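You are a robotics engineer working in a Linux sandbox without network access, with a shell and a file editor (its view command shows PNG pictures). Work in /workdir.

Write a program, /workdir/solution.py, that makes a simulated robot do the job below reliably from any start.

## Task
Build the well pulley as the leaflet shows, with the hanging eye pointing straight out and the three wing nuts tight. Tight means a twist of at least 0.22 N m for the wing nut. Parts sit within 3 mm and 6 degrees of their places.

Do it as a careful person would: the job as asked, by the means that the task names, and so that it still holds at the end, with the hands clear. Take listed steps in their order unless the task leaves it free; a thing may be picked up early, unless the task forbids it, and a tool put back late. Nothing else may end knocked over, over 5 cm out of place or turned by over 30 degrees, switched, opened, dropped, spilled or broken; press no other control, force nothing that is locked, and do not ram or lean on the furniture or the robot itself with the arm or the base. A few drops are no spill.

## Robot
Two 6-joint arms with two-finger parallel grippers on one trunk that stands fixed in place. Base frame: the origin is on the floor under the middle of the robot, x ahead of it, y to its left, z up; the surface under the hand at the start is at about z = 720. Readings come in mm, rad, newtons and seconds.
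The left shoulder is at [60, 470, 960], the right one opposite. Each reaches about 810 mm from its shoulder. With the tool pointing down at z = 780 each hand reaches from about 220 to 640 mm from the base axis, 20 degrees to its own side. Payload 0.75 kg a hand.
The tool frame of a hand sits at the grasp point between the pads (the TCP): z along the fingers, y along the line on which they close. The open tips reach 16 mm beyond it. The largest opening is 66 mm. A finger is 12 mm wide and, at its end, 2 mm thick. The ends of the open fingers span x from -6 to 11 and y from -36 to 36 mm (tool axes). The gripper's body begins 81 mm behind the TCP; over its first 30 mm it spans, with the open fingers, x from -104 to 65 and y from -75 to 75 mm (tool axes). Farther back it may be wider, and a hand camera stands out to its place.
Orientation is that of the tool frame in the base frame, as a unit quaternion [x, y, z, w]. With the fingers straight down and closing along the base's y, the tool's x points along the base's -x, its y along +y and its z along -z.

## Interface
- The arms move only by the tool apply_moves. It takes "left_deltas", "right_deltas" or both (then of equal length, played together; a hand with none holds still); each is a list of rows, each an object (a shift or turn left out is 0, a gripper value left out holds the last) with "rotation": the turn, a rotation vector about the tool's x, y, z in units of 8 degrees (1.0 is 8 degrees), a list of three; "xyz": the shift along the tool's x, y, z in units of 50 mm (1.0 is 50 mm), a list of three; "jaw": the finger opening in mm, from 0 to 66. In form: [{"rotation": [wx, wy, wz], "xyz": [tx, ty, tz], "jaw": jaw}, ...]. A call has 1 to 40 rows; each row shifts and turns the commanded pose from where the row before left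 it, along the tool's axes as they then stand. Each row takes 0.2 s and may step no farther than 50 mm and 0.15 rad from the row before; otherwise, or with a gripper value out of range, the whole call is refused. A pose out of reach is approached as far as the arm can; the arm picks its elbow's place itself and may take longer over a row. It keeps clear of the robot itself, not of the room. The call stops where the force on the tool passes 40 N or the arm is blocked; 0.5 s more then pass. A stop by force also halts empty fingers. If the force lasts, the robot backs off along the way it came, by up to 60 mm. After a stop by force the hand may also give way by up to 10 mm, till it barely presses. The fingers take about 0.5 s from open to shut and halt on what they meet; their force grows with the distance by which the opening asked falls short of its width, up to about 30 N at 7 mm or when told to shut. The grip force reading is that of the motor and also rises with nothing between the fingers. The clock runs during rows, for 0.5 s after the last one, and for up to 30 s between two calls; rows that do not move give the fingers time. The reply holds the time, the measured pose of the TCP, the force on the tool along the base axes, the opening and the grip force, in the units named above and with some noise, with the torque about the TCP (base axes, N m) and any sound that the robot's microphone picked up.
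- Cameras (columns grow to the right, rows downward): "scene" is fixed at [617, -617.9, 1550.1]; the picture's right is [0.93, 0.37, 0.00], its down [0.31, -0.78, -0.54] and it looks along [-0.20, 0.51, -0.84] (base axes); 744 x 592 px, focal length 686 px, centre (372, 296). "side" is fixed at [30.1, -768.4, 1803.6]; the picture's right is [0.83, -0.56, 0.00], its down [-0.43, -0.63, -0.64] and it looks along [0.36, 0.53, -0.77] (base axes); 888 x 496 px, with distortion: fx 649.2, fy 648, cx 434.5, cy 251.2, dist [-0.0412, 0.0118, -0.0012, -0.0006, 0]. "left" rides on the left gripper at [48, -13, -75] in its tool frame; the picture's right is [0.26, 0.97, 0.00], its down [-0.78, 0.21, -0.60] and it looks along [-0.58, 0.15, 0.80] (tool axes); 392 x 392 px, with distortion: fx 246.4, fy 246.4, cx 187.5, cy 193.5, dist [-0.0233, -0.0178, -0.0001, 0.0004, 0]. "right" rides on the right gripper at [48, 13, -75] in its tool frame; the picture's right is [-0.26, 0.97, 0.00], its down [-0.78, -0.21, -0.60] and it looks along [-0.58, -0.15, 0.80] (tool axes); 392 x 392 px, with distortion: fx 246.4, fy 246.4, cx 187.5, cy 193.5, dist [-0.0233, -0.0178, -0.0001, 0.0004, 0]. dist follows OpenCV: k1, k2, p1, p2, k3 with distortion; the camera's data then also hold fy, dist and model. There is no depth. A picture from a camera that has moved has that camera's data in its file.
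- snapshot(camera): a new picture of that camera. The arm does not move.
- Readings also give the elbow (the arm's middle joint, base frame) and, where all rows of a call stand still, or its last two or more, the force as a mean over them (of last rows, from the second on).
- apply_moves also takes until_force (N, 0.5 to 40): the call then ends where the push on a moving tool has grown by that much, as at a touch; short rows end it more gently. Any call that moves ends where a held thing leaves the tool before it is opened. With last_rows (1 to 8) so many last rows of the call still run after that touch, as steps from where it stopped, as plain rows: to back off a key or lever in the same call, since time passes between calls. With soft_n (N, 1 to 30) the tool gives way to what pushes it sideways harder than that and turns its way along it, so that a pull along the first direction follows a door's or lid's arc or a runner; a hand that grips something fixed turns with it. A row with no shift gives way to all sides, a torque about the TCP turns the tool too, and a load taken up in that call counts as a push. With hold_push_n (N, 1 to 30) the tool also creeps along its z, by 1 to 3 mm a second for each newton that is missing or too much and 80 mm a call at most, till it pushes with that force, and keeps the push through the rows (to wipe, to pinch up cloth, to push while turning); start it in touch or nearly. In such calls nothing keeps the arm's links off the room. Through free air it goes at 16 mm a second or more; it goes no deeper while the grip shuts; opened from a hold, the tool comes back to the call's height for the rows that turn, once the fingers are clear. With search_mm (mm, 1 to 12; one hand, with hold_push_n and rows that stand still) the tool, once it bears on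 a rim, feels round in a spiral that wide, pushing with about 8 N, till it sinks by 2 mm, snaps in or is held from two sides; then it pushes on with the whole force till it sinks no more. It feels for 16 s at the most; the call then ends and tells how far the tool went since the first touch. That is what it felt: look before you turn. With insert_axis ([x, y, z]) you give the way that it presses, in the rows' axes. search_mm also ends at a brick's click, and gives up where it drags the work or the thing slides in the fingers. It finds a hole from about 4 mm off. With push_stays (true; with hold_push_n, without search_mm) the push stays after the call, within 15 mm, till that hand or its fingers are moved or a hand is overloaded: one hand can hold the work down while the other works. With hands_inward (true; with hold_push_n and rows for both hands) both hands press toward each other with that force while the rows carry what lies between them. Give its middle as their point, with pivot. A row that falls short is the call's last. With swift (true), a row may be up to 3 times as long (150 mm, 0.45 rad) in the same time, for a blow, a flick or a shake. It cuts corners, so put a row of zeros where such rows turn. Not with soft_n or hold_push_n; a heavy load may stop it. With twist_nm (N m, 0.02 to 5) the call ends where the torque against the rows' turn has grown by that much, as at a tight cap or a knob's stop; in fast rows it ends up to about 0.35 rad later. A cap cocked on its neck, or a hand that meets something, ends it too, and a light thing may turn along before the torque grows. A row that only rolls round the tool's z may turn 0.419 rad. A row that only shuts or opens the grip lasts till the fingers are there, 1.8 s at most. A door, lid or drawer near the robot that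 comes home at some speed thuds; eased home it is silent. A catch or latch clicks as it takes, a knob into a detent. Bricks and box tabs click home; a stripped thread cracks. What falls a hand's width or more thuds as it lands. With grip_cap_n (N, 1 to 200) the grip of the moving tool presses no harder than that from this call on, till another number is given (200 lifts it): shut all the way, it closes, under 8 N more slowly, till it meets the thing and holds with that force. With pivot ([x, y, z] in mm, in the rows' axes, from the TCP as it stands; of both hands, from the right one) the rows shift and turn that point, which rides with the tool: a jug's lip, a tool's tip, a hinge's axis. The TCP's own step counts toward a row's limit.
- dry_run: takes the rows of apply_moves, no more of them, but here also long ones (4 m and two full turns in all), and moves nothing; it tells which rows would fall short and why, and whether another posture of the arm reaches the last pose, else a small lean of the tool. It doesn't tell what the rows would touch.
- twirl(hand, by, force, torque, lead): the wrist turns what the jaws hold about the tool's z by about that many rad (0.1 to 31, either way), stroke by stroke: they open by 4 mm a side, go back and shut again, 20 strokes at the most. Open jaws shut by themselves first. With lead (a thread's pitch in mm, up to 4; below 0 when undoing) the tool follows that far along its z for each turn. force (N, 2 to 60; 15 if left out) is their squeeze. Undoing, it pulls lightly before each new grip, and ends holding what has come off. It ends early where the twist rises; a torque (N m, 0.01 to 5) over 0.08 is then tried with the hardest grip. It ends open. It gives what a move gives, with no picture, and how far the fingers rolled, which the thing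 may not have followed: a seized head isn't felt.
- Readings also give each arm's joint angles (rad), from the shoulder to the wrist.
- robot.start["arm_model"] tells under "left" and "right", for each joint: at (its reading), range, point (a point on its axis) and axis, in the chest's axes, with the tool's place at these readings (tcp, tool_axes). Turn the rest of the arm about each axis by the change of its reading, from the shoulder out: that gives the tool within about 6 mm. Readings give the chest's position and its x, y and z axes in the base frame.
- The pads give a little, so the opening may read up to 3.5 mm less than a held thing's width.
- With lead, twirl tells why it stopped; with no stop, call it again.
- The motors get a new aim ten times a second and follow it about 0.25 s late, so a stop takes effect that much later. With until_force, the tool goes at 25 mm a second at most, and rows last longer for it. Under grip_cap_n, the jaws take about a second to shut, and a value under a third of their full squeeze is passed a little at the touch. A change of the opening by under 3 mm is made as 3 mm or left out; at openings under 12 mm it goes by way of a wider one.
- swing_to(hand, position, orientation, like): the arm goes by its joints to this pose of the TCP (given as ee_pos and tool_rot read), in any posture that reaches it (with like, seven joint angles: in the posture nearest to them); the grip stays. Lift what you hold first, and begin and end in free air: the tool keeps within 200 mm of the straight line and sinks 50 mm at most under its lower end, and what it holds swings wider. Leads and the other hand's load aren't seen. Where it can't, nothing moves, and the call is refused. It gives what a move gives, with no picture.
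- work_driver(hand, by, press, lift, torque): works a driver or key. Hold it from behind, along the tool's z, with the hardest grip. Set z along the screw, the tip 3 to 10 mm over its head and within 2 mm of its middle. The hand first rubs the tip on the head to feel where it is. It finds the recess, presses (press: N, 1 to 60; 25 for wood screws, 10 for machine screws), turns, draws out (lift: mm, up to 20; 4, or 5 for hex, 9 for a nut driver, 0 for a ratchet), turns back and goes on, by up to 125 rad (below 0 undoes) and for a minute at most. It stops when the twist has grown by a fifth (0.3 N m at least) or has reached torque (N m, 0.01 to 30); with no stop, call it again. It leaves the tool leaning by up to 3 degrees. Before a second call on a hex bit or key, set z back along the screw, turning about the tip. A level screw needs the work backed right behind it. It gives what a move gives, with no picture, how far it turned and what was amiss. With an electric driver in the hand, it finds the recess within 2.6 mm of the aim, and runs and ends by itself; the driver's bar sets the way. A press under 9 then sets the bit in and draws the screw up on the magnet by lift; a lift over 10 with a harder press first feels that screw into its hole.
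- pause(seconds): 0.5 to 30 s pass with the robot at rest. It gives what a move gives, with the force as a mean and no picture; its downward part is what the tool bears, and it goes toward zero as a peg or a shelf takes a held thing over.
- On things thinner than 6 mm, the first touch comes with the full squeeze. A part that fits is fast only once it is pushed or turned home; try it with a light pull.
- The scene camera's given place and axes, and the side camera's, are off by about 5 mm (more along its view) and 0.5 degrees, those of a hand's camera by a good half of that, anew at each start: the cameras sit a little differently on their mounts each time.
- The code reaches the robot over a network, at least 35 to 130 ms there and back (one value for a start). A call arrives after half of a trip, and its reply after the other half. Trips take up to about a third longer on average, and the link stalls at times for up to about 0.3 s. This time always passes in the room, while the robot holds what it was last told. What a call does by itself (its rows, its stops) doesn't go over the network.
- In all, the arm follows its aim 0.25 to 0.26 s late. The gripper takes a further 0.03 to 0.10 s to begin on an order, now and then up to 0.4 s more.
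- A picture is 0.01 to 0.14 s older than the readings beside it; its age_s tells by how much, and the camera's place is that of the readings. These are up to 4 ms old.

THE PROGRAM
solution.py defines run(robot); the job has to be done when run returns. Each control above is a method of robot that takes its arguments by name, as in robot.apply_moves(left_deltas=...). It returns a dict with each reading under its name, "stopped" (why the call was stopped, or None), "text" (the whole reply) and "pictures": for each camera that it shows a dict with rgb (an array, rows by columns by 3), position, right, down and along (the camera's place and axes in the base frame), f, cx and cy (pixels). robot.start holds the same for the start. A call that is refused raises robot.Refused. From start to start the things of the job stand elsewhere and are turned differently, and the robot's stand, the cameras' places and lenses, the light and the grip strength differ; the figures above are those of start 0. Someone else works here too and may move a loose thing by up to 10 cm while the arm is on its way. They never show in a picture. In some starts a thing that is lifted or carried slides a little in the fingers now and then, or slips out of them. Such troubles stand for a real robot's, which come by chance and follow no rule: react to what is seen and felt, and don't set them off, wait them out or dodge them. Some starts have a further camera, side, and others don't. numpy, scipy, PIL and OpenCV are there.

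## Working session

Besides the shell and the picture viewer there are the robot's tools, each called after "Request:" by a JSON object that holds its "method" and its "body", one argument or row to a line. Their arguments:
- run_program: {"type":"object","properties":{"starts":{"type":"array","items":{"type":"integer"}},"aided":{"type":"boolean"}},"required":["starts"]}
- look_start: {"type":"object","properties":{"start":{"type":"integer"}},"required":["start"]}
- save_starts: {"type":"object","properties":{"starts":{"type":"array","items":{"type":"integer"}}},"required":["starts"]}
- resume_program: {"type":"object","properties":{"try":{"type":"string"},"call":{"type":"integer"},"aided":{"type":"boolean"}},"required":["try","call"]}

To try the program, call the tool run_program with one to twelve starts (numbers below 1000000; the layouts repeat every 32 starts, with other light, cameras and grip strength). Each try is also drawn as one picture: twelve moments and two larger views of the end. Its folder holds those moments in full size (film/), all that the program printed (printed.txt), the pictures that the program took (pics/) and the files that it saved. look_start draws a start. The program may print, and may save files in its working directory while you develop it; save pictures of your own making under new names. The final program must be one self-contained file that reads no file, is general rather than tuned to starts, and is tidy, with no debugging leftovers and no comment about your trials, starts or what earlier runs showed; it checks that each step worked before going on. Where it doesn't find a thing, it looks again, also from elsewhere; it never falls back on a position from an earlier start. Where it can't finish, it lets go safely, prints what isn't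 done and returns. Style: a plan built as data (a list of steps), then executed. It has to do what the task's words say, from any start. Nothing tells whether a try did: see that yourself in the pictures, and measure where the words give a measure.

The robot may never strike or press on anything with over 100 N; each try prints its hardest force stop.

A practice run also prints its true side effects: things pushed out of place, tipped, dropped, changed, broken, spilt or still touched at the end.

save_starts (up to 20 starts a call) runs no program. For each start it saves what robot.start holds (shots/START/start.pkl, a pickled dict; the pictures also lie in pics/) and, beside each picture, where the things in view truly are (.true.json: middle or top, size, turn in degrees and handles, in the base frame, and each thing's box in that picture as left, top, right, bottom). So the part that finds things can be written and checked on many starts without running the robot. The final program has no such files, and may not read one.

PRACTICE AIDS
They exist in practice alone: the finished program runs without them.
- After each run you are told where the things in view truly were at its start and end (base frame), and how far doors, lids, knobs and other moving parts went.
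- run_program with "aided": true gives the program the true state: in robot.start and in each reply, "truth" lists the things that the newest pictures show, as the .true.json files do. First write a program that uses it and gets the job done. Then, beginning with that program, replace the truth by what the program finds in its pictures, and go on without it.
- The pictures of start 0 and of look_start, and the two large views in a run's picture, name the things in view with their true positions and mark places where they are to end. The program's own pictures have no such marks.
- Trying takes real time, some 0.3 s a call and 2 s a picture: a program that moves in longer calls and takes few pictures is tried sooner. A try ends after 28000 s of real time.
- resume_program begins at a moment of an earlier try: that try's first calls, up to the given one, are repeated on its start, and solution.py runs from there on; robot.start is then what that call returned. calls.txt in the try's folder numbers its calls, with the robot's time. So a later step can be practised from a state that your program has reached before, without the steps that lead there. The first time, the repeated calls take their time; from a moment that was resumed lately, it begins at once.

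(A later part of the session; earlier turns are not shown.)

```bash
cd /workdir; cat src/p9c_plan.py src/p8_handling.py
```

```text
# ------------------------------------------------------------------------------------------------------ the plan

@dataclass(frozen=True)
class Step:
    """One step of the job: its aim, and the builder's methods that reach and check it, with their arguments."""
    aim: str
    methods: tuple
    arguments: tuple = ()

    def do(self, builder):
        for method in self.methods:
            getattr(builder, method)(*self.arguments)


PLAN = [
    Step("find the kit", ("survey",)),
    Step("lay the studded strap on the mat", ("lay_out",)),
    Step("put a washer on the middle stud", ("fit",), (LOW_WASHER,)),
    Step("put the bush on the middle stud", ("fit",), (BUSH,)),
    Step("put the wheel on the bush", ("fit",), (WHEEL,)),
    Step("put the second washer on the middle stud", ("fit",), (HIGH_WASHER,)),
    Step("put the sleeve on one end stud", ("fit",), (SLEEVE,)),
    Step("put the eye on the other end stud", ("fit",), (EYE,)),
    Step("put the drilled strap on the studs", ("fit",), (TOP_STRAP,)),
    Step("point the eye straight out", ("aim_eye",)),
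    Step("tighten a wing nut over the eye", ("fit", "tighten"), (NUTS[0],)),
    Step("tighten a wing nut over the wheel", ("fit", "tighten"), (NUTS[1],)),
    Step("tighten a wing nut over the sleeve", ("fit", "tighten"), (NUTS[2],)),
    Step("check the pulley", ("check_pulley",)),
]
TRIES = 7


def succeeds(*actions):
    """Runs some actions; says what went wrong, if anything did."""
    try:
        for action in actions:
            action()
    except Exception as trouble:
        print(f"  {trouble}")
        return False
    return True


def carry_out(step, builder):
    for attempt in range(TRIES):
        if succeeds(*[builder.look_again] * (attempt > 0), lambda: step.do(builder)):
            return True
        if not any(succeeds(builder.recover) for _ in range(3)):
            succeeds(builder.give_up_holds)
    return False


def run(robot):
    builder = Builder(robot)
    left = list(PLAN)
    while left and carry_out(left[0], builder):
        print(f"Done: {left.pop(0).aim}.")
    any(succeeds(builder.withdraw) for _ in range(3))
    if left:
        print("Not done: " + "; ".join(step.aim for step in left) + ".")


# ------------------------------------------------------------------------------------------------------ handling

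SLIDE = vec(3, 0.3, 3, 0.03, 0.25, 0.05)     # how far a held thing may have slid in the fingers
SHOVE = vec(1, 1, 0, 0, 0, 0.014)            # a small push of a thing over the table


class Handler(Scout):
    """Takes things and sets them down."""

    def lower(self, hand, goal, point, step=2.0, slack=(0.25, 1.0, 0.8 * DEG)):
        """Lowers a point of the tool to its place at goal, till it is there, bears on something or goes astray.

        Returns how far above its place the point has stayed.
        """
        def height():
            return (hand.tool.out(point) - goal.out(point))[2]

        def stray():
            return vec(norm((hand.tool.out(point) - goal.out(point))[:2]), norm(rotvec(goal.R @ hand.tool.R.T)))

        forces, push, allowed = [], 0.0, stray() + (5, 6 * DEG)
        for _ in range(80):
            before = height()
            if before < 0.6 or np.any(stray() > allowed):
                break
            wanted = min(step, before) + push
            self.follow(hand, [hand.correction(goal.shifted(Z * (before - wanted)), point, slack)], free=False)
            moved = before - height()
            if moved > 0.4 * min(step, before):
                forces.append(hand.force[2])
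                if not push:
                    hand.learn(hand.sent, moved)
                push = 0.5 * push if moved < step else 0.0
            elif push > 12 or (push > 1 and hand.force[2] > max(np.median(forces or [4]), 2) + 4):
                break
            else:
                push += 1.6
        return height()

    def reach_for(self, hand, thing, tool, opening, depth, sink=0.0):
        """Brings the open fingers from above to a pose that tool() gives anew after each picture of a thing.

        Depth is how far the thing stands up between the fingers; they may sink a little more to meet the ground.
        """
        def above(height):
            goal = tool()
            return goal.shifted(unit(Z - goal.R[:, 1] * goal.R[2, 1]) * height)

        def watch():
            watched = thing.holder or thing
            if self.refit([self.view(hand)], watched, np.outer((0, 2, 5), SHOVE)) < watched.least_support + 0.03:
                self.shunned.append(tool())
                raise Trouble(f"the {thing.kind} is not where it was seen")

        self.travel(hand, above(max(depth, 10) + 22), opening)
        watch()
        self.straight(hand, above(depth + 5), 8)
        watch()
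        self.settle(hand, above(depth + 4), PAD, (0.8, 2), 3)
        if self.lower(hand, above(0), PAD, 3.0) > 3:
            self.shunned.append(tool())
            raise Trouble(f"the fingers met something on their way to the {thing.kind}")
        self.settle(hand, above(0), PAD, (0.9, 1.2), 3, free=False)
        if sink:
            self.lower(hand, above(-sink), PAD, 1.5)
        if hand.force[2] > 3:
            self.relax(hand)
        self.look(hand)

    def jostle(self, point):
        """Allows for the board at a point to have slid under the fingers, with what lies on it."""
        def over(board, place):
            return board.shape.distance(board.pose.into(vec(*place[:2], TABLE + 4)[None]))[0] < 15

        for board in (self.parts_board, self.wheel_board):
            if over(board, point):
                self.tracker.doubt(board, 1.5 * SHOVE, [thing for thing in self.tracker.known() if thing.kind in LOOKS
                                                        and thing.holder is None and over(board, thing.pose.p)])

    def take(self, thing, plan, lift=45):
        hand, grip = plan.hand, plan.grip
        thing.pose = thing.origin = thing.pose @ plan.like

        def tool():
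            return (thing.pose @ grip.tool).shifted(Z * plan.rise)

        depth = thing.pose.out(thing.shape.corners)[:, 2].max() - tool().out(Z * 16)[2]
        self.reach_for(hand, thing, tool, grip.openings[1], depth, min(plan.rise, 1.2))
        self.set_jaw(hand, 0)
        self.jostle(thing.pose.p)
        if abs(hand.width + 1 - grip.width) > 3.5:
            self.shunned.append(tool())
            width = hand.width
            self.set_jaw(hand, grip.openings[1])
            raise Trouble(f"the fingers shut to {width} mm on the {thing.kind}")
        held = hand.tool.inv() @ thing.pose
        middle = held.out(grip.tool.out(PAD))
        held = held.turned(swing(held.R @ grip.tool.R[:, 1], Y), middle).shifted(-Y * middle[1])
        self.tracker.put(thing, held, (0.7, 0.4, 0.7, 0.015, 0.04, 0.015), hand)
        hand.gripped = hand.width
        hand.unsettle()
        self.rise(hand, lift)
        self.check_hold(hand, thing)

    def still_holds(self, hand):
        return hand.width > max(hand.gripped - 5, 2)

    def check_hold(self, hand, thing):
        """Looks at a held thing, which may have slid in the fingers or out of them."""
        if not self.still_holds(hand):
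            raise Trouble(f"the {thing.kind} has slipped out of the fingers")
        self.tracker.doubt(thing, (0.3, 0.05, 0.3, 0.003, 0.015, 0.003))
        if thing is not self.base:
            self.tracker.doubt(self.base, 0.4 * SHOVE)
        view = self.view(hand)
        if self.refit([view], thing, np.outer((0, 1, 2.5), SLIDE), 0.8) < thing.least_support + 0.03:
            raise Trouble(f"the {thing.kind} has turned in the fingers")
        return view

    def held_grip(self, hand, thing):
        return Grip(thing.pose.inv(), hand.gripped + 1)

    def let_go(self, hand, thing):
        self.tracker.put(thing, self.where(thing), (1.5, 1.5, 1, 0.02, 0.02, 0.03))
        self.set_jaw(hand, min(hand.gripped + 1 + SPARE, 66))
        self.jostle(thing.pose.p)
        hand.unsettle()

    def set_down(self, hand, thing, goals, lift=40):
        leave = plan_leaving(hand, self.room(), self.held_grip(hand, thing), goals)
        if leave is None:
            raise Trouble(f"the hand finds no place for the {thing.kind} as it holds it")

        def tool(height):
            return goals.poses[leave.index].shifted(Z * height) @ thing.pose.inv()

        self.travel(hand, tool(lift))
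        self.check_hold(hand, thing)
        self.straight(hand, tool(8), 6)
        self.settle(hand, tool(7), thing.pose.out(thing.shape.centre), (2, 2), 2)
        self.lower(hand, tool(-2), thing.pose.out(thing.shape.centre))
        self.relax(hand)
        self.let_go(hand, thing)
        self.rise(hand, 45)

    def plan(self, thing, goals, limit=12.0):
        return plan_transfer(self.hands.values(), self.room(thing), thing.kind, thing.pose, goals, limit)

    def spots_for(self, thing):
        """Some free places on the mat and the boards."""
        grounds = [(ground.shape, ground.pose) for ground in (self.mat, self.parts_board, self.wheel_board)]
        spots = free_spots(self.room(thing), grounds, max(thing.shape.radius, 24))
        if thing is not self.base and len(spots):
            spots = spots[self.base.shape.distance(self.base.pose.into(spots)) > 55]
        return spots[::1 + len(spots) // 45]

    def put_away(self, hand, thing):
        """Sets a held thing down on a free place, or else where it came from."""
        tilts = {0: 0, 88: 1.5, 117: 2} if thing.kind == "nut" else {0: 0, 90: 0} if thing.shape.radius < 30 else {0: 0}
        back = Goals(thing.origin @ likes(thing.kind), np.zeros(len(likes(thing.kind).p)), 6)
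        for goals in (goals_at(self.spots_for(thing), thing.kind, tilts), back):
            if plan_leaving(hand, self.room(), self.held_grip(hand, thing), goals):
                return self.set_down(hand, thing, goals)
        place = thing.origin.out(thing.shape.centre) - self.where(thing).out(thing.shape.centre)
        goal = hand.tool.shifted(place)
        self.travel(hand, goal.shifted(Z * 45))
        self.lower(hand, goal, PAD, 3.0)
        self.let_go(hand, thing)

    def recover(self):
        """Brings both hands into free air, empty."""
        for hand in self.hands.values():
            thing = self.held(hand)
            if thing and not self.still_holds(hand):
                self.lose(thing)
            if not self.held(hand) and hand.grip_force > 5:
                self.set_jaw(hand, min(hand.width + SPARE, 66))
            if hand.tool.p[2] < TABLE + 100 and self.held(hand) is not self.base:
                self.rise(hand, max(TABLE + 110 - hand.tool.p[2], 30))
            if self.held(hand):
                self.put_away(hand, thing)

    def give_up_holds(self):
        """Lowers what the hands still hold on to whatever is under it, and lets it go."""
        for hand in self.hands.values():
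            thing = self.held(hand)
            if thing:
                with suppress(Trouble):
                    self.lower(hand, hand.tool.shifted(Z * (TABLE - hand.tool.p[2])), PAD, 4.0)
                self.let_go(hand, thing)
                self.rise(hand, 45)
```

```bash
cd /workdir; cat src/p4_motion.py src/p5_planning.py
```

```text
# -------------------------------------------------------------------------------------------------------- motion

class Trouble(Exception):
    """A step went wrong; the message says what was seen or felt."""


class Hand(Arm):
    """An arm with its command. Friction leaves each joint short of its aim, so the aim is made to lead it."""

    FRICTION = vec(0.14, 1.1, 0.45, 0.2, 0.2, 0.2) * DEG
    SCATTER = vec(0.03, 0.12, 0.08, 0.08, 0.06, 0.1) * DEG
    LEAST_STEP = vec(0.012, 0.05, 0.05, 0.04, 0.035, 0.1) * DEG

    def __init__(self, start, name):
        super().__init__(start, name)
        self.q = self.inverse(self.read(start))
        self.aim = self.q.copy()
        self.way = np.zeros(6)                              # the direction in which each joint was last sent
        self.drag = np.c_[np.zeros(6), self.FRICTION]       # for each joint: the lead's middle and its half width
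        self.drag_cov = np.array([np.diag([(0.3 * DEG + 0.2 * f) ** 2, (0.2 * f) ** 2]) for f in self.FRICTION])
        self.width = self.gripped = start[f"{name}_grip_width"]
        self.sent, self.travel = np.zeros(6, bool), 0.0     # the joints that the last move sent, and its length
        self.grip_force = start[f"{name}_finger_force"]
        self.force = vec(*start[f"{name}_ft_force"])
        self.torque = vec(*start[f"{name}_wrist_torque"])

    @property
    def tool(self):
        return self.true(self.q)

    def lead(self, q, way):
        return self.drag[:, 0] + self.drag[:, 1] * way + vec(0, -0.8 * DEG * self.load(q)[0], 0, 0, 0, 0)

    def learn(self, sent, travel):
        """Learns the leads from where the joints that were sent have come to rest in free air."""
        misses = self.aim - self.q - self.lead(self.q, self.way)
        for j in np.flatnonzero(sent):
            cov, row = self.drag_cov[j], vec(1, self.way[j])
            cov[0, 0] += self.SCATTER[j] ** 2 * (0.7 + travel / 20)
            gain = cov @ row / (row @ cov @ row + self.SCATTER[j] ** 2)
            self.drag[j] += gain * np.clip(misses[j], -1.5 * DEG, 1.5 * DEG)
            cov -= np.outer(gain, row @ cov)
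        self.drag[:, 1] = np.clip(self.drag[:, 1], 0.4 * self.FRICTION, 2 * self.FRICTION)

    def aims_for(self, path):
        """The aims that make the joints follow a path, and which joints it moves."""
        aims, aim, here, sent = [], self.aim, self.q.copy(), np.zeros(6, bool)
        for q in path:
            moves = np.abs(q - here) > self.LEAST_STEP
            self.way[moves] = np.sign(q - here)[moves]
            here[moves] = q[moves]
            aim = np.where(moves, np.clip(q + self.lead(q, self.way), self.LOW - 0.04, self.HIGH + 0.025), aim)
            aims.append(aim)
            sent |= moves
        return aims, sent

    def rows_for(self, aims):
        """The rows that take the command through these aims; a step that is too long for a row is halved."""
        rows, aims = [], list(aims)
        while aims:
            change, step = np.abs(aims[0] - self.aim), self.forward(self.aim).inv() @ self.forward(aims[0])
            if change.max() > 0.41 or norm(step.p) > 46 or (change[:5].max() > 1e-9 and norm(rotvec(step.R)) > 0.145):
                aims.insert(0, (self.aim + aims[0]) / 2)
            else:
                rows.append({"xyz": (step.p / 50).round(6).tolist(), "rotation": (rotvec(step.R) / (8 * DEG)).round(6).tolist()})
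                self.aim = aims.pop(0)
        return rows

    def restart(self):
        """After a call that ended early, the command lies where the tool is."""
        self.aim, self.way = self.q.copy(), np.zeros(6)
        self.unsettle()

    def unsettle(self):
        """Has the leads learnt anew, as when the load has changed."""
        self.drag_cov[:, 0, 0] += (0.5 * self.FRICTION) ** 2

    def correction(self, goal, point, slack):
        """Joints that bring a point of the tool to its place at goal, sparing the stiff joints where they can.

        Slack is the error that matters little: sideways, in height and in angle. The place goes before the angle.
        """
        tool, twists = self.true(self.q, twists=True)
        jacobian = twists[:, :6].copy()
        jacobian[:3] -= skew(tool.R @ point) @ jacobian[3:]
        weights = 1 / np.repeat(slack, (2, 1, 3))
        turn = rotvec(goal.R @ tool.R.T)
        error = np.r_[goal.out(point) - tool.out(point), unit(turn) * min(norm(turn), 4 * DEG)] * weights
        jacobian *= weights[:, None]
        used = np.ones(6, bool)
        for _ in range(6):
            step = np.zeros(6)
            a = jacobian[:, used]
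            step[used] = np.linalg.solve(a.T @ a + np.diag((6 * self.FRICTION[used] / DEG) ** 2), a.T @ error)
            least = self.LEAST_STEP * np.where(step * self.way < 0, vec(1.5, 3, 3, 1.5, 1.5, 2), 1.01)
            barred = np.where(step > 0, self.q + step > self.HIGH, self.q + step < self.LOW)
            short = np.where(used, np.abs(step) / least * ~barred, np.inf)
            if short.min() >= 1:
                break
            used[short.argmin()] = False
        return self.q + step * used


class Rig:
    """The robot with its two hands and what is known of the room."""

    def __init__(self, robot, kinds):
        self.robot = robot
        self.hands = {name: Hand(robot.start, name) for name in ("left", "right")}
        self.left, self.right = self.hands.values()
        self.tracker = Tracker(self.hands, kinds)
        self.reply = robot.start

    def joints(self):
        return {name: hand.q for name, hand in self.hands.items()}

    def where(self, thing):
        return self.tracker.pose_of(thing, self.joints())

    def _note_joints(self, hand, q):
        before, after = hand.forward(hand.q), hand.forward(q)
        hand.q = q
        travel = norm(after.p - before.p) + 100 * norm(rotvec(after.R @ before.R.T))
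        self.tracker.arm_moved(hand.name, travel)
        return travel

    def note(self, reply):
        self.reply = reply
        for name, hand in self.hands.items():
            hand.width, hand.grip_force = reply[f"{name}_grip_width"], reply[f"{name}_finger_force"]
            hand.force, hand.torque = vec(*reply[f"{name}_ft_force"]), vec(*reply[f"{name}_wrist_torque"])
            hand.travel = self._note_joints(hand, hand.inverse(hand.read(reply)))

    def send(self, hand, rows, **options):
        for first in range(0, len(rows), 40):
            try:
                self.note(self.robot.apply_moves(**{f"{hand.name}_deltas": rows[first:first + 40]}, **options))
                why = self.reply["stopped"] or next((why for key, why in self.reply.items() if "out of reach" in key), None)
            except self.robot.Refused as refusal:
                why = refusal
            if why:
                hand.restart()
                # A stop sets the command to the measured pose; else a swing to that pose does.
                if why is not self.reply["stopped"]:
                    with suppress(self.robot.Refused):
                        self.robot.swing_to(hand=hand.name, position=self.reply[f"{hand.name}_ee_pos"],
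                                            orientation=self.reply[f"{hand.name}_tool_rot"])
                raise Trouble(f"the {hand.name} hand did not get there: {why}")

    def follow(self, hand, path, jaw=None, rest=1, free=True):
        """Takes the joints along a path, a row for each of its points. In free air the leads are learnt."""
        aims, hand.sent = hand.aims_for(path)
        rows = hand.rows_for(aims) + [{} for _ in range(rest)]
        if jaw is not None:
            rows[0]["jaw"] = float(jaw)
        self.send(hand, rows)
        if free:
            hand.learn(hand.sent, hand.travel)

    def straight(self, hand, goal, pace=20.0, **options):
        """Takes the tool in a straight line to a true pose, at about pace mm a row."""
        start = hand.tool
        length = norm(goal.p - start.p) + 200 * norm(rotvec(goal.R @ start.R.T))
        self.follow(hand, [hand.solve(start.toward(goal, share)) for share in eased(length / pace)], **options)

    def settle(self, hand, goal, point=Z * 14, within=(0.4, 1.0), tries=8, free=True):
        """Corrects the tool till a point of it is within so many mm of its place, sideways and in height."""
        for attempt in range(tries + 1):
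            miss = hand.tool.out(point) - goal.out(point)
            turned = norm(rotvec(goal.R @ hand.tool.R.T))
            if norm(miss[:2]) < within[0] and abs(miss[2]) < within[1] and turned < 2 * DEG:
                return True
            if attempt < tries:
                self.follow(hand, [hand.correction(goal, point, (within[0] / 2, within[1], 0.8 * DEG))], free=free)
        return False

    def relax(self, hand, back=0.7):
        """Takes the push out of an arm where it stands, and pulls back by a share of what its friction holds."""
        hand.way *= -back
        self.send(hand, hand.rows_for([hand.q + hand.lead(hand.q, hand.way)]))

    def set_jaw(self, hand, width, **options):
        self.send(hand, [{"jaw": float(width)}, {}], **options)

    def view(self, hand):
        picture = self.robot.snapshot(camera=hand.name)["pictures"][hand.name]
        self._note_joints(hand, hand.inverse(camera_pose(picture) @ hand.mount.inv()))
        view = View(hand.name, picture, self.joints(), {name: each.width for name, each in self.hands.items()})
        self.tracker.mask_fingers(view)
        return view

    def look(self, hand, things=None):
        view = self.view(hand)
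        self.tracker.update([view], things)
        return view


def eased(steps):
    """Shares of a way, from the first step to 1, with shorter steps at both ends."""
    if steps < 2.5:
        return np.linspace(0, 1, int(steps) + 2)[1:]
    t = np.linspace(0, 1, int(steps * 1.3) + 3)[1:]
    return 0.4 * t + 0.6 * t * t * (3 - 2 * t)


# ------------------------------------------------------------------------------------------------------ planning

PAD = vec(3, 0, 11)     # the point of the tool at which things are held
SPARE = 13.0            # how much wider than a thing the fingers are opened
SPINS = stack([flat(Z * 0, a) for a in np.arange(24) * 15 * DEG])


class Room:
    """What a hand has to keep clear of: the table and some (shape, pose) pairs; and poses that have served it ill."""

    def __init__(self, pairs, shunned=()):
        self.pairs, self.shunned = pairs, shunned
        self.cloud = np.vstack([Z * 0] + [pose.out(shape.cloud) for shape, pose in pairs])

    CELL, CORNER, CELLS = 2.0, vec(150, -850), (400, 850)

    def _cells(self, points):
        cells = np.rint((points[..., :2] - self.CORNER) / self.CELL).astype(int)
        return tuple(np.clip(cells[..., i], 0, self.CELLS[i] - 1) for i in (0, 1))

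    @cached_property
    def relief(self):
        """The height of the room over a grid on the table."""
        relief = np.full(self.CELLS, TABLE)
        for shape, pose in self.pairs:
            for solid, planes in zip(shape.solids, shape.planes_by_solid):
                window = tuple(slice(cells.min(), cells.max() + 1) for cells in self._cells(pose.out(solid)))
                places = np.moveaxis(np.mgrid[window], 0, -1) * self.CELL + self.CORNER - pose.p[:2]
                normals = planes[:, :3] @ pose.R.T
                upward = normals[:, 2] > 0
                limits = -(places @ normals[:, :2].T + planes[:, 3]) / (normals[:, 2] + np.where(upward, 1e-6, -1e-6))
                top, bottom = limits[..., upward].min(-1), limits[..., ~upward].max(-1)
                relief[window] = np.maximum(relief[window], np.where(top > bottom, top + pose.p[2], 0))
        return relief

    def height(self, points):
        return self.relief[self._cells(points)]

    def misgivings(self, tools):
        return sum(1.5 * np.exp(-((tools.p - pose.p) ** 2).sum(1) / 400 - ((tools.R - pose.R) ** 2).sum((1, 2)) / 0.3)
                   for pose in self.shunned)

    def rough_costs(self, hand, tools, grip, rise):
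        """The costs of many poses of a hand that may stay a little higher; infinite also well inside the relief."""
        misgivings, tools = self.misgivings(tools), tools.shifted(Z * rise)
        costs = pose_costs(hand, tools) + misgivings
        some = np.flatnonzero(np.isfinite(costs))
        fingers = [shape.cloud[::9] + Y * side * grip.openings[1] / 2 for side, shape in FINGERS.items()]
        for probes, least in ((np.vstack(fingers), -4), (BODY.cloud[::4], 3)):
            points = probes @ tools.R[some].transpose(0, 2, 1) + tools.p[some, None]
            fits = (points[..., 2] - self.height(points)).min(1, initial=np.inf) > least
            costs[some[~fits]], some = np.inf, some[fits]
        return costs

    def gap(self, shape, pose, far=30.0):
        """The least distance of a shape from the room, up to far."""
        points, centre = pose.out(shape.cloud), pose.out(shape.centre)
        gap = min(far, points[:, 2].min() - TABLE)
        for other, where in self.pairs:
            near = norm(points - where.out(other.centre), axis=1) < other.radius + gap
            if near.any():
                gap = min(gap, other.distance(where.into(points[near])).min())
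        near = (((self.cloud - centre) ** 2).sum(1) < (shape.radius + gap) ** 2) & (self.cloud[:, 2] > points[:, 2].min() - gap)
        return min(gap, shape.distance(pose.into(self.cloud[near])).min()) if near.any() else gap

    def finger_gap(self, tool, *openings, far=8.0):
        return min(self.gap(shape, tool.shifted(tool.R[:, 1] * side * opening / 2), far)
                   for side, shape in FINGERS.items() for opening in openings)

    def crowding(self, tool, openings):
        """How little room the hand has at a pose: zero for plenty, infinite where it would touch."""
        body = self.gap(BODY, tool, 20)
        if body < 3.5 or self.finger_gap(tool.shifted(Z * 1.5), *openings) < 1:
            return np.inf
        return (20 - body) / 16 + (6 - self.finger_gap(tool.shifted(Z * 5), *openings, far=6)) / 4


@dataclass
class Grip:
    """A way to hold a thing: the tool's pose in the thing's axes, and the width between the fingers."""
    tool: Pose
    width: float
    cost: float = 0.0
    leeway: float = 3.0     # how much higher it still holds

    @property
    def openings(self):
        return self.width, min(self.width + SPARE, 66)


def grips_at(kind, height, width, reach, azimuths=(0,), cost=0.0, leeway=3.0):
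    """Grips across a thing's axis, swung about the closing line by up to reach degrees from straight above."""
    own = Room([(SHAPES[kind], flat(Z * 1000))])
    turns = [hand_axes((azimuth + 90) * DEG, swing_by * DEG) for azimuth in azimuths for swing_by in range(-reach, reach + 1, 6)]
    grips = [Grip(Pose(Z * height - R @ PAD, R), width, cost, leeway) for R in turns]
    return [grip for grip in grips if own.finger_gap(grip.tool.shifted(Z * 1000), width + 4, far=1) > 0.3]


def grips_by_ends(length, azimuths=(0,), sides=(1,), cost=1.0):
    """Grips along a thing's axis."""
    turns = [rot(Z * azimuth * DEG) @ np.array([side * X, side * Z, -Y]).T for azimuth in azimuths for side in sides]
    return [Grip(Pose(Z * length / 2 - R @ PAD, R), length, cost) for R in turns]


def likes(kind):
    """The motions that leave a thing of this kind looking as it did."""
    flip = Pose(Z * SHAPES[kind].corners[:, 2].max(), rot(X * np.pi))
    spins = SPINS[::{"eye": 24, "studded strap": 24, "nut": 12, "drilled strap": 12, "wheel": 6}.get(kind, 1)]
    if kind in ("nut", "studded strap"):
        return spins
    flipped = flip @ spins
    return Pose(np.vstack([spins.p, flipped.p]), np.vstack([spins.R, flipped.R]))


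ROUND_ABOUT = range(0, 360, 30)
GRIPS = {
    "studded strap": grips_at("studded strap", 38, 8, 42, ROUND_ABOUT),
    "drilled strap": grips_at("drilled strap", 2.5, 44, 48, (90,)),
    "washer": grips_at("washer", 2.5, 28, 48),
    "bush": grips_at("bush", 19.5, 16, 90) + grips_by_ends(27),
    "sleeve": grips_at("sleeve", 27, 16, 90) + grips_at("sleeve", 17.5, 16, 90, cost=1.0) + grips_by_ends(35),
    "wheel": grips_at("wheel", 23, 30, 42, range(0, 90, 15)),
    "eye": grips_at("eye", 28.5, 21, 60, ROUND_ABOUT),
    "nut": (grips_at("nut", 14, 39, 180, leeway=4.5) + grips_at("nut", 7, 15, 48, (90,), cost=1.5)
            + grips_by_ends(9.5, range(-24, 25, 12), (1, -1), 2.0)),
}


@dataclass
class Reach:
    """A pose of a thing that a hand can serve: which one of those offered, how far above it, and the cost."""
    cost: float
    index: int
    rise: float


def cheapest(costs, judge, limit=np.inf, patience=25):
    """The best of some candidates with these least costs; judge(index) gives the further cost and the rise."""
    best = None
    for index in np.argsort(costs)[:patience]:
        if not costs[index] < limit:
            break
        further, rise = judge(index)
        if costs[index] + further < limit:
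            best = Reach(costs[index] + further, index, rise)
            limit = best.cost - 0.05
    return best


def pose_costs(hand, tools):
    """The cost of each pose, as far as the arm alone tells it; the closing line should lie level."""
    lean = np.abs(tools.R[:, 2, 1])
    return (np.maximum(hand.strain(tools), hand.strain(tools.shifted(Z * 25)))
            + np.where((lean < 0.65) & (tools.axis[:, 2] < -0.45), (lean / 0.3) ** 2, np.inf))


def least_tilts(hand, points):
    """How far the fingers have to point away from the shoulder for their tips to reach each point."""
    tilts, length = np.arange(0, 61, 1) * DEG, hand.palm + 16
    offsets = (points - hand.shoulder)[..., None, :]
    wrists = np.hypot(norm(offsets[..., :2], axis=-1) - length * np.sin(tilts), offsets[..., 2] + length * np.cos(tilts))
    reach = abs(hand.upper + hand.fore * np.exp(0.46j))
    return tilts[np.minimum((np.minimum.accumulate(wrists, -1) > reach).sum(-1), len(tilts) - 1)]


def upright_tool(hand, place, yaw, point, roll):
    """The most upright pose with a point of the tool at a place and its x along yaw or against it.

    Of the two, it is the one at which the wrist is nearer to a roll.
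    """
    lean = rot(cross(level(heading(place - hand.shoulder)), Z) * least_tilts(hand, place))
    tools = [Pose(place - R @ point, R) for R in (lean @ hand_axes(yaw), lean @ hand_axes(yaw + np.pi))]
    return min(tools, key=lambda tool: abs(hand.solve(tool)[5] - roll))


def plan_taking(hand, room, grip, poses, limit=np.inf):
    """At which of a thing's like poses a grip takes it best. Close over a surface, the fingers stay a little higher."""
    tools = poses @ grip.tool

    def judge(index):
        rise = np.clip(0.3 - room.finger_gap(tools[index], *grip.openings, far=1), 0, grip.leeway)
        return rise / 4 + room.crowding(tools[index].shifted(Z * rise), grip.openings), rise

    return cheapest(room.rough_costs(hand, tools, grip, 2), judge, limit)


@dataclass
class Goals:
    """Poses in which a thing may be left, with their costs, and how far above them it may be let go."""
    poses: Pose
    costs: np.ndarray
    fall: float = 0.0


def plan_leaving(hand, room, grip, goals, limit=np.inf):
    """In which of the goals a grip leaves a thing best, and how far above it the fingers have to open."""
    tools = goals.poses @ grip.tool

    def judge(index):
        rises = np.r_[0:min(goals.fall, 5):1.5, 6:goals.fall:4, goals.fall]
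        best = room.crowding(tools[index].shifted(Z * goals.fall), grip.openings) + goals.fall / 20, goals.fall
        for rise in rises[:-1]:
            tool = tools[index].shifted(Z * rise)
            if np.isfinite(best[0]) and rise / 20 < best[0] and np.isfinite(hand.strain(tool)):
                best = min(best, (room.crowding(tool, grip.openings) + rise / 20, rise))
        return best

    return cheapest(room.rough_costs(hand, tools, grip, goals.fall) + goals.costs, judge, limit)


@dataclass
class Transfer:
    """How a hand can take a thing to one of some goals; its grip holds for the thing's pose as it is tracked."""
    cost: float
    hand: Hand
    like: Pose
    grip: Grip
    rise: float


def plan_transfer(hands, room, kind, pose, goals, limit):
    """The best way to take a thing from a pose to a goal with one grip, or None."""
    alike = likes(kind)
    poses = pose @ alike
    options = [(grip.cost + pose_costs(hand, poses @ grip.tool).min(), hand, grip) for hand in hands for grip in GRIPS[kind]]
    best = None
    for least, hand, grip in sorted(options, key=lambda option: option[0]):
        if least >= limit:
            break
        least_leave = (pose_costs(hand, goals.poses.shifted(Z * goals.fall) @ grip.tool) + goals.costs).min(initial=np.inf)
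        take = least + least_leave < limit and plan_taking(hand, room, grip, poses, limit - grip.cost - least_leave)
        leave = take and plan_leaving(hand, room, grip, goals, limit - grip.cost - take.cost)
        if leave:
            best = Transfer(grip.cost + take.cost + leave.cost, hand, alike[take.index], grip, take.rise)
            limit = best.cost - 0.05
    return best


def onward_costs(hands, room, kind, poses, goals):
    """For many poses of a thing that lies on its side, about what it costs at least to take it on from there to some goals."""
    alike, costs = likes(kind), np.full(len(poses.p), np.inf)
    alike = alike[np.abs(alike.R[:, 0, 0]) > 0.99]
    for hand in hands:
        for grip in GRIPS[kind]:
            leave = grip.cost + (room.rough_costs(hand, goals.poses @ grip.tool, grip, goals.fall) + goals.costs).min(initial=np.inf)
            for like in alike if np.isfinite(leave) else ():
                some = np.flatnonzero(costs > leave)
                costs[some] = np.minimum(costs[some], leave + room.rough_costs(hand, poses[some] @ like @ grip.tool, grip, 2))
    return costs


def free_spots(room, grounds, radius):
    """Points on the mat and the boards with level, free ground about them."""
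    around = np.array([Z * 0] + [level(a) * r for r in np.arange(radius + 6, 0, -4) for a in np.arange(0, 6.28, 4 / r)])
    under = np.array([level(a) * 17 for a in np.arange(8) * np.pi / 4])
    spots = []
    for shape, pose in grounds:
        x, y, z = shape.solids[0].max(0)
        for spot in pose.out(np.array([(a, b, z) for a in np.arange(20 - x, x, 20) for b in np.arange(20 - y, y, 20)])):
            if room.height(spot + around).max() < spot[2] + 1.5 and room.height(spot + under).min() > spot[2] - 1.5:
                spots.append(spot)
    return np.array(spots).reshape(-1, 3)


def goals_at(spots, kind, tilts):
    """The poses of a thing on spots, turned any way and tilted about its x; tilts maps degrees to costs."""
    shape = SHAPES[kind]
    R = np.vstack([SPINS.R @ rot(X * tilt * DEG) for tilt in tilts])
    offsets = -R @ shape.centre - np.outer((R[:, 2] @ (shape.corners - shape.centre).T).min(1), Z)
    poses = Pose((spots[:, None] + offsets).reshape(-1, 3), np.tile(R, (len(spots), 1, 1)))
    return Goals(poses, np.tile(np.repeat(vec(*tilts.values()), len(SPINS.p)), len(spots)), 1.5)


OUTLOOKS = np.array([hand_axes(yaw * DEG, tilt * DEG) for yaw in range(0, 360, 20) for tilt in (-30, -15, 0, 15)])


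def plan_look(hands, room, point, distance, sights):
    """A hand and a pose from which it sees a point, as far as can be from some earlier lines of sight."""
    def option(hand):
        sight = OUTLOOKS @ hand.mount.R @ unit(vec(0, -0.2, 1))
        tools = Pose(point - sight * distance - OUTLOOKS @ hand.mount.p, OUTLOOKS)
        alike = sum(np.exp(-((sight - earlier) ** 2).sum(1) / 0.25) for earlier in sights)
        effort = np.abs((hand.inverse(tools) - hand.q) * vec(1, 1, 1, 0.3, 0.3, 0.15)).max(1)

        def judge(index):
            eye, tool = point - sight[index] * distance, tools[index]
            blocked = sum(shape.hides(pose.into(point[None]), pose.into(eye), 4)[0] for shape, pose in room.pairs)
            cramped = room.gap(BODY, tool) < 20 or room.finger_gap(tool, 66, far=20) < 15
            return np.inf if cramped else 3.0 * blocked, 0

        reach = cheapest(hand.strain(tools) + room.misgivings(tools) + 3 * alike + 0.5 * effort, judge, patience=60)
        return (reach.cost, hand, tools[reach.index], sight[reach.index]) if reach else (np.inf, None, None, None)

    return min(map(option, hands), key=lambda found: found[0])[1:]


def plan_way(hand, room, goal, load=None, clearance=22, pace=26):
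    """A path of the joints to goal that arches over the room. The load is the held (shape, pose in the tool)."""
    def gap(q):
        tool = hand.true(q)
        gaps = [room.gap(BODY, tool), room.finger_gap(tool, hand.width, far=30)]
        return min(gaps + [room.gap(load[0], tool @ load[1])] if load else gaps)

    def path(arch, shares):
        height = np.clip(np.minimum(shares, 1 - shares) / 0.25, 0, 1) * (arch > 0)
        along = shares if arch == 0 else np.clip((shares - 0.1) / 0.8, 0, 1)
        return hand.q + np.outer(along, goal - hand.q) - np.outer(np.sin(height * np.pi / 2), vec(0, arch, 0, 0, 0, 0))

    length = np.abs((goal - hand.q) * vec(550, 550, 450, 220, 220, 190)).max()
    ends, best = (gap(hand.q), gap(goal)), None
    for arch in (0, 0.03, 0.07, 0.15, 0.25, 0.4, 0.6):
        steps = (length + 1100 * arch) / pace
        shares = np.linspace(0, 1, int(steps * 1.3) + 3)[1:-1]
        from_ends = steps * pace / 3 * np.c_[shares, 1 - shares]
        needed = np.minimum(clearance, (np.array(ends) - 2 + from_ends / 2).min(1))
        lack = max(need - gap(q) for need, q in zip(needed, path(arch, shares)))
        if best is None or lack < best[0] - 2:
            best = lack, path(arch, eased(steps))
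        if lack <= 0:
            break
    if best[0] > 16:
        raise Trouble(f"the {hand.name} hand finds no free way")
    return best[1]
```

```bash
cd /workdir; cat dev/harness.py; cat dev/rv.py | head -120; ls runs | tail -10
```

```text
# development harness: imported by the throw-away solution.py
import pickle,os,time,sys,io
import core
from core import *
np.set_printoptions(precision=1,suppress=True,linewidth=200)
KIND={'rubber work mat':('mat',2),'small parts board':('parts board',12),'wheel board':('wheel board',9),'studded strap':('studded strap',28),'drilled strap':('drilled strap',2),'nylon washer':('washer',2),'brass bush':('bush',13),'spacer sleeve':('sleeve',18),'pulley wheel':('wheel',13),'hanging eye':('eye',0),'wing nut':('nut',10),'leaflet':('leaflet',0)}
class Spy:
    """counts calls and logs replies"""
    def __init__(s,robot,n=0):
        s.r=robot;s.start=robot.start;s.Refused=robot.Refused;s.n=n;s.log=[]
    def __getattr__(s,k):
        f=getattr(s.r,k)
        def g(**kw):
            r=f(**kw);s.n+=1
            s.log.append((s.n,k,kw,{a:b for a,b in r.items() if a not in('pictures','text')}))
            if any(w in r['text'] for w in('heard','sound','microphone')) and LOG: log('   SOUND',s.n,r['text'][-120:].replace('\n',' '))
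            if 'truth' in r: s.truth=r['truth']
            return r
        return g
class P(pickle.Pickler):
    def persistent_id(s,o):
        for k,v in SHAPES.items():
            if o is v: return k
        if isinstance(o,Spy): return '@robot'
class U(pickle.Unpickler):
    robot=None
    def persistent_load(s,k): return s.robot if k=='@robot' else SHAPES[k]
def save(rig,name,*extra):
    with open(f'cp_{name}.pkl','wb') as f: P(f).dump((rig.robot.n,rig,extra))
    print('checkpoint',name,'call',rig.robot.n)
def load(path,robot=None):
    u=U(open(path,'rb'));u.robot=Spy(robot) if robot else None
    n,rig,extra=u.load()
    if robot: rig.robot.n=n
    return (rig,*extra)
def truth_things(robot):
    seen={}
    return [t for t in robot.start['truth'] if t['name'] in KIND]
def from_truth(robot,cls=None):
    robot=Spy(robot);T=truth_things(robot)
    rig=(cls or Rig)(robot,[KIND[t['name']][0] for t in T])
    for th,t in zip(rig.tracker.things,T):
        if t['tilt']>1: continue
        p=vec(*t['centre']);p[2]=t['foot_top_z'][0] if t['tilt']==0 else p[2]-KIND[t['name']][1]
        if th.kind=='leaflet': p=p-rot(Z*t['yaw']*DEG)@Y*96.5
        rig.tracker.put(th,flat(p,t['yaw']*DEG),(1,1,.1,.001,.001,.01) if t['tilt']==0 else (1,1,1,.02,.02,.02))
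    return rig
def kind(rig,k): return [t for t in rig.tracker.things if t.kind==k]
def overlay(v,pairs,z=2,roi=None,mask=False):
    im=cv2.resize(v.rgb,None,fx=z,fy=z,interpolation=cv2.INTER_CUBIC)
    if mask: im[cv2.resize(v.free,im.shape[1::-1],interpolation=0)==0,2]=120
    for i,(sh,p) in enumerate(pairs):
        e=edges_in(v,sh,p,[x for j,x in enumerate(pairs) if j!=i])
        for x,y in np.rint((e.pixels+.5)*z-.5).astype(int):
            if x>=0 and y>=0: im[y:y+1,x:x+2]=(0,255,0)
    if roi is not None:
        c,h=roi;u=np.clip(np.rint(v.pixels(np.array(c,float))*z).astype(int),h,np.array(im.shape[1::-1])-h);im=im[u[1]-h:u[1]+h,u[0]-h:u[0]+h]
    return im
def tile(ims,n,f='/workdir/tmp/a.png'):
    h=max(i.shape[0] for i in ims);w=max(i.shape[1] for i in ims)
    W=np.zeros((h*((len(ims)+n-1)//n),w*n,3),np.uint8)
    for i,im in enumerate(ims): W[i//n*h:i//n*h+im.shape[0],i%n*w:i%n*w+im.shape[1]]=im
    cv2.imwrite(f,W[...,::-1])
SHOTS=[]
def shot(rig,hand,things=None,fit=True):
    v=rig.look(hand,things) if fit else rig.view(hand)
    pairs=[(t.kind,rig.where(t)) for t in rig.tracker.known()]
    v._ridges=None;del v.colour
    SHOTS.append((v,pairs,hand.tool))
    return v
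def dump(rig):
    pickle.dump((SHOTS,rig.robot.log),open('shots.pkl','wb'))
def tr(rig,name): return [(t['centre'],t['yaw'],t['tilt']) for t in rig.robot.truth if name in t['name']]
def joint_move(rig,hand,goal,**kw):
    q=hand.solve(goal);assert hand.reaches(q),q
    n=np.abs((q-hand.q)*vec(550,550,400,200,200,150)).max()/28
    rig.follow(hand,[hand.q+(q-hand.q)*s for s in eased(n)],**kw)

import copy,builtins,traceback
LOG=None
def log(*a):
    LOG.write(' '.join(str(x) for x in a).replace('np.float64','')+'\n');LOG.flush()
def near_truth(rig,thing):
    T=[t for t in getattr(rig.robot,'truth',None) or [] if KIND.get(t['name'],[0])[0]==thing.kind]
    if not T or thing.pose is None: return ''
    c=rig.where(thing).out(thing.shape.centre);t=min(T,key=lambda t:norm(vec(*t['centre'])-c))
    return 'TRUE%s y%.0f t%s'%(np.array(t['centre']).astype(int),t['yaw'],t['tilt'])
def desc(rig,t):
    if t.pose is None: return t.kind+' None'
    p=rig.where(t);return '%s %s y%.0f t%.0f s%.2f %s'%(t.kind,p.out(t.shape.centre).round().astype(int),p.yaw/DEG,p.tilt/DEG,t.support,near_truth(rig,t))
def rel(rig,t,seat):
    p=rig.base.pose.inv()@rig.where(t);return '%s y%.0f t%.1f s%.2f'%(p.p-X*seat.along,p.yaw/DEG,p.tilt/DEG,t.support)
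class Dev(Builder):
    def L(s,*a): log('[%d|%d]'%(s.robot.n,len(SHOTS)),*a)
    def view(s,hand):
        v=Builder.view(s,hand);w=copy.copy(v);w._ridges=w.colour=w.rgb=w.free=None
        SHOTS.append([w,[(t.kind,s.where(t)) for t in s.tracker.known()],hand.tool,s.robot.n]);s.last_view=v;return v
    def reshot(s,hand):
        SHOTS[-1][0].pose=s.last_view.pose;SHOTS[-1][1:3]=[(t.kind,s.where(t)) for t in s.tracker.known()],hand.tool
    def look(s,hand,things=None):
        v=Builder.look(s,hand,things);s.reshot(hand);return v
    def refit(s,views,thing,*a):
        r=Builder.refit(s,views,thing,*a)
        if views and views[-1] is s.last_view: s.tracker.aim(s.last_view);s.reshot(s.hands[s.last_view.name])
        if r<.45 and thing.holder is None: s.L('  refit',thing.kind,'s%.2f'%r)
        return r
    def check_hold(s,hand,thing):
        p=thing.pose
        try: return Builder.check_hold(s,hand,thing)
        finally:
            if thing.holder is hand:
                c=thing.shape.centre;d=norm(p.out(c)-thing.pose.out(c));a=between(p.axis,thing.pose.axis)/DEG
                if d>1.5 or a>4 or thing.support<.55: s.L('  hold moved %.1f mm %.0f deg s%.2f w%.1f'%(d,a,thing.support,hand.width))
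    def survey(s):
        Builder.survey(s)
        for t in s.tracker.things[4:]: s.L('  ',desc(s,t))
    def inspect(s,thing):
        r=Builder.inspect(s,thing);s.L(' inspect',desc(s,thing));return r
    def look_over(s,*a):
        s.L(' look_over');return Builder.look_over(s,*a)
    def raster(s,n):
        s.L(' raster',n);return Builder.raster(s,n)
    def plan(s,thing,goals,limit=12.):
        t0=time.process_time();p=Builder.plan(s,thing,goals,limit)
        s.L(' plan',len(goals.costs),'%.1fs'%(time.process_time()-t0),p and '%s cost %.2f w%d tilt %.0f rise %.1f'%(p.hand.name,p.cost,p.grip.width,between((thing.pose@p.like@p.grip.tool).axis,-Z)/DEG,p.rise));return p
    def take(s,thing,plan,*a):
        Builder.take(s,thing,plan,*a);s.L(' took w%.1f'%plan.hand.width,desc(s,thing))
    def let_go(s,hand,thing):
        s.L(' let go',desc(s,thing),'F%.0f handtilt %.0f'%(hand.force[2],between(hand.tool.axis,-Z)/DEG));Builder.let_go(s,hand,thing)
    def put_on(s,hand,thing,seat):
        s.putting=thing,seat
        try: Builder.put_on(s,hand,thing,seat)
        finally: s.putting=None
    putting=None
    def lower(s,hand,*a):
        r=Builder.lower(s,hand,*a)
        if s.putting: s.L('  lowered left %.1f F%.0f'%(r,hand.force[2]),rel(s,*s.putting))
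        elif r>1.5: s.L('  lowered left %.1f F%.0f'%(r,hand.force[2]))
        return r
    def measure(s,seat,hand=None):
        r=Builder.measure(s,seat,hand);t=s.seated[seat];s.L(' measure',bool(hand),rel(s,t,seat),near_truth(s,t));s.reshot(hand or s.right);return r
    def press_home(s,seat): s.L(' PRESS');Builder.press_home(s,seat)
    def roll(s,hand,to,jaw,*a,**k):
        r=Builder.roll(s,hand,to,jaw,*a,**k)
        if jaw==SPANNER or not r: s.rolled='q5 %.2f T%.2f w%.1f %s'%(hand.q[5],-hand.torque@hand.tool.axis,hand.width,s.reply['stopped'] or '')
        if not r: s.L('  roll',jaw,s.rolled)
        return r
    rolled=''
    def watch_nut(s,hand,seat,*a):
        try: Builder.watch_nut(s,hand,seat,*a)
        finally: t=s.seated[seat];s.L('  nut',rel(s,t,seat),near_truth(s,t),s.rolled[:22],'base y%.0f'%(s.base.pose.yaw/DEG));s.rolled=''
    def wrench(s,hand,seat):
        n=len(s.robot.log)
        try: return Builder.wrench(s,hand,seat)
        finally:
            h=hand.name;R=[r for _,k,_,r in s.robot.log[n:] if k=='apply_moves' and r[h+'_finger_force']>5]
            s.L('  wrench tilt %.0f'%(between(hand.tool.axis,-Z)/DEG),' '.join('%.0f/%.2f/%.0f/%.0f'%(r[h+'_joint angles'][-1]/DEG,-vec(*r[h+'_wrist_torque'])@hand.read(r).axis,r[h+'_ft_force'][2],r[h+'_grip_width']) for r in R))
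    def rearrange(s,thing,seat,lying):
        s.L(' rearrange',lying);return Builder.rearrange(s,thing,seat,lying)
    def recover(s):
        s.L(' recover');Builder.recover(s)
def dev_run(robot,plan=None,cls=None,rig=None):
    """the program's own run, with a logging builder"""
    global LOG
    LOG=open('log.txt','w');spy=rig.robot if rig else Spy(robot);made=[];troubles=[]
    def make(r):
        made.append(rig or (cls or Dev)(r));return made[0]
    def say(t):
        made[0].L(('TROUBLE'+t if t[0]==' ' else t),'t%.0f cpu%.0f'%(made[0].reply.get('time',0),time.process_time()))
        if sys.exc_info()[0] not in (None,Trouble): log(traceback.format_exc());troubles.append(traceback.format_exc()[-300:])
        if t[0]==' ': troubles.append('%d:%s'%(spy.n,t.strip()[:70]))
        if t[:3]=='Not': troubles.append(t[:60])
    core.Builder,core.print=make,say
    if plan: core.PLAN=plan
    try: core.run(spy)
    except Exception:
        log(traceback.format_exc());troubles.append(traceback.format_exc()[-500:])
    finally:
        dump(made[0]);print('calls',spy.n,'cpu %.0f'%time.process_time(),troubles[:12],{s.along:round(float(t),2) for s,t in made[0].twists.items()})
def truth_now(rig,*names):
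    return [(t['name'].split()[-1],t['centre'],t['yaw'],t['tilt']) for t in rig.robot.truth if any(n in t['name'] for n in names)]
import sys;sys.path[:0]=['/workdir/tmp','/workdir/dev']
from harness import *
import glob
def rundir(n,s): return '/workdir/runs/%03d_start%d'%(n,s)
def shots(d):
    S,log=pickle.load(open(d+'/shots.pkl','rb'));F=sorted((f for f in glob.glob(d+'/pics/*.png') if '/000_' not in f),key=lambda f:int(f.split('/')[-1].split('_')[0]))
    for s,f in zip(S[len(S)-len(F):] if len(F)<len(S) else S,F[-len(S):]): s.append(f)
    return S,log
def picture(d,S):
    v=S[0];v.rgb=cv2.imread(S[4])[...,::-1].copy();v.free=np.ones(v.rgb.shape[:2],np.uint8);return v
def crop(d,S,z=2,half=None,kind=None,pairs=True,pt=vec(2,0,20)):
    v=picture(d,S);c=S[2].out(pt)
    if kind: c=min((p.out(SHAPES[k].centre) for k,p in S[1] if k==kind),key=lambda p:norm(v.pixels(p)-190)+1000*(v.pose.into(p)[2]<0))
    return overlay(v,[(SHAPES[k],p) for k,p in S[1]] if pairs else [],z,(c,half) if half else None)
def show(items,z=2,n=4,half=None,**k):
    "items: (run, start, [shot numbers as in the log]) ..."
    ims=[]
    for r,s,idx in items:
        d=rundir(r,s);S=shots(d)[0]
        ims+=[crop(d,S[i-1],z,half,**k) for i in idx]
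    tile(ims,n)
def calls(r,s,a,b,h='right'):
    for n,k,kw,x in shots(rundir(r,s))[1]:
        if a<=n<=b and k=='apply_moves':
            m=[key for key in kw if 'deltas' in key][0];h=m.split('_')[0]
            print(n,h[0],len(kw[m]),x[h+'_ee_pos'],'F',x[h+'_ft_force'],'w',x[h+'_grip_width'],np.round(x[h+'_joint angles'],2)[[0,1,3,4,5,6]].tolist(),(x['stopped'] or '')[:50])
def aims(r,s,a,b,h='right'):
    "commanded joints against measured ones, call by call"
    st=pickle.load(open(glob.glob(f'/workdir/shots/{s%32}/start.pkl')[0],'rb'));arm=Arm(st,h);cmd=None
    for n,k,kw,x in shots(rundir(r,s))[1]:
        if cmd is None: cmd=arm.read(st)
        if k!='apply_moves' or h+'_deltas' not in kw: continue
        path=[]
        for row in kw[h+'_deltas']:
            cmd=cmd@Pose(vec(*row.get('xyz',(0,0,0)))*50,rot(vec(*row.get('rotation',(0,0,0)))*8*DEG));path.append(arm.inverse(cmd))
        q=arm.inverse(arm.read(x))
        if a<=n<=b:
            i=int(x['stopped'].split('row ')[1].split()[0])-1 if x['stopped'] and 'row ' in x['stopped'] else -1
            print(n,len(path),'q',(q/DEG).round(1),'aim-q',((path[i]-q)/DEG).round(1),'F',x[h+'_ft_force'],'w',x[h+'_grip_width'],(x['stopped'] or '')[11:70])
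        if x['stopped']: cmd=arm.read(x)
import json
class Fake:
    Refused=RuntimeError
    def __init__(s,start): s.start=start
def start_of(d):
    if os.path.exists(d+'/start.pkl'): return pickle.load(open(d+'/start.pkl','rb'))
    return pickle.load(open('/workdir/shots/%d/start.pkl'%(int(d.split('start')[-1])%32),'rb'))
def refeed(rig,s):
    "a view rebuilt from a logged shot"
    w=s[0];pic=dict(rgb=cv2.imread(s[4])[...,::-1].copy(),position=w.pose.p,right=w.pose.R[:,0],down=w.pose.R[:,1],along=w.pose.R[:,2],f=w.f[0],fy=w.f[1],cx=w.middle[0]+.5,cy=w.middle[1]+.5,dist=w.dist)
    for n,h in rig.hands.items(): rig._note_joints(h,w.joints[n])
    v=View(w.name,pic,w.joints,w.jaws);rig.tracker.mask_fingers(v);return v
def truths(L,upto=1e9):
    T={}
    for n,k,kw,x in L:
        if n<=upto:
            for t in x.get('truth',[]): T[t['name']]=t
    return T
def rig_at(r,st,shot,cls=None):
    "a builder whose things lie as at a logged shot"
    d=rundir(r,st);S,L=shots(d);rig=(cls or Builder)(Fake(start_of(d)));used=[]
    for k,p in S[shot-1][1]:
        t=next(t for t in rig.tracker.things if t.kind==k and t not in used);used.append(t);t.pose=p
    return rig
023_start53
023_start68
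024_start101
024_start103
024_start105
024_start106
024_start121
024_start124
024_start96
024_start97
```

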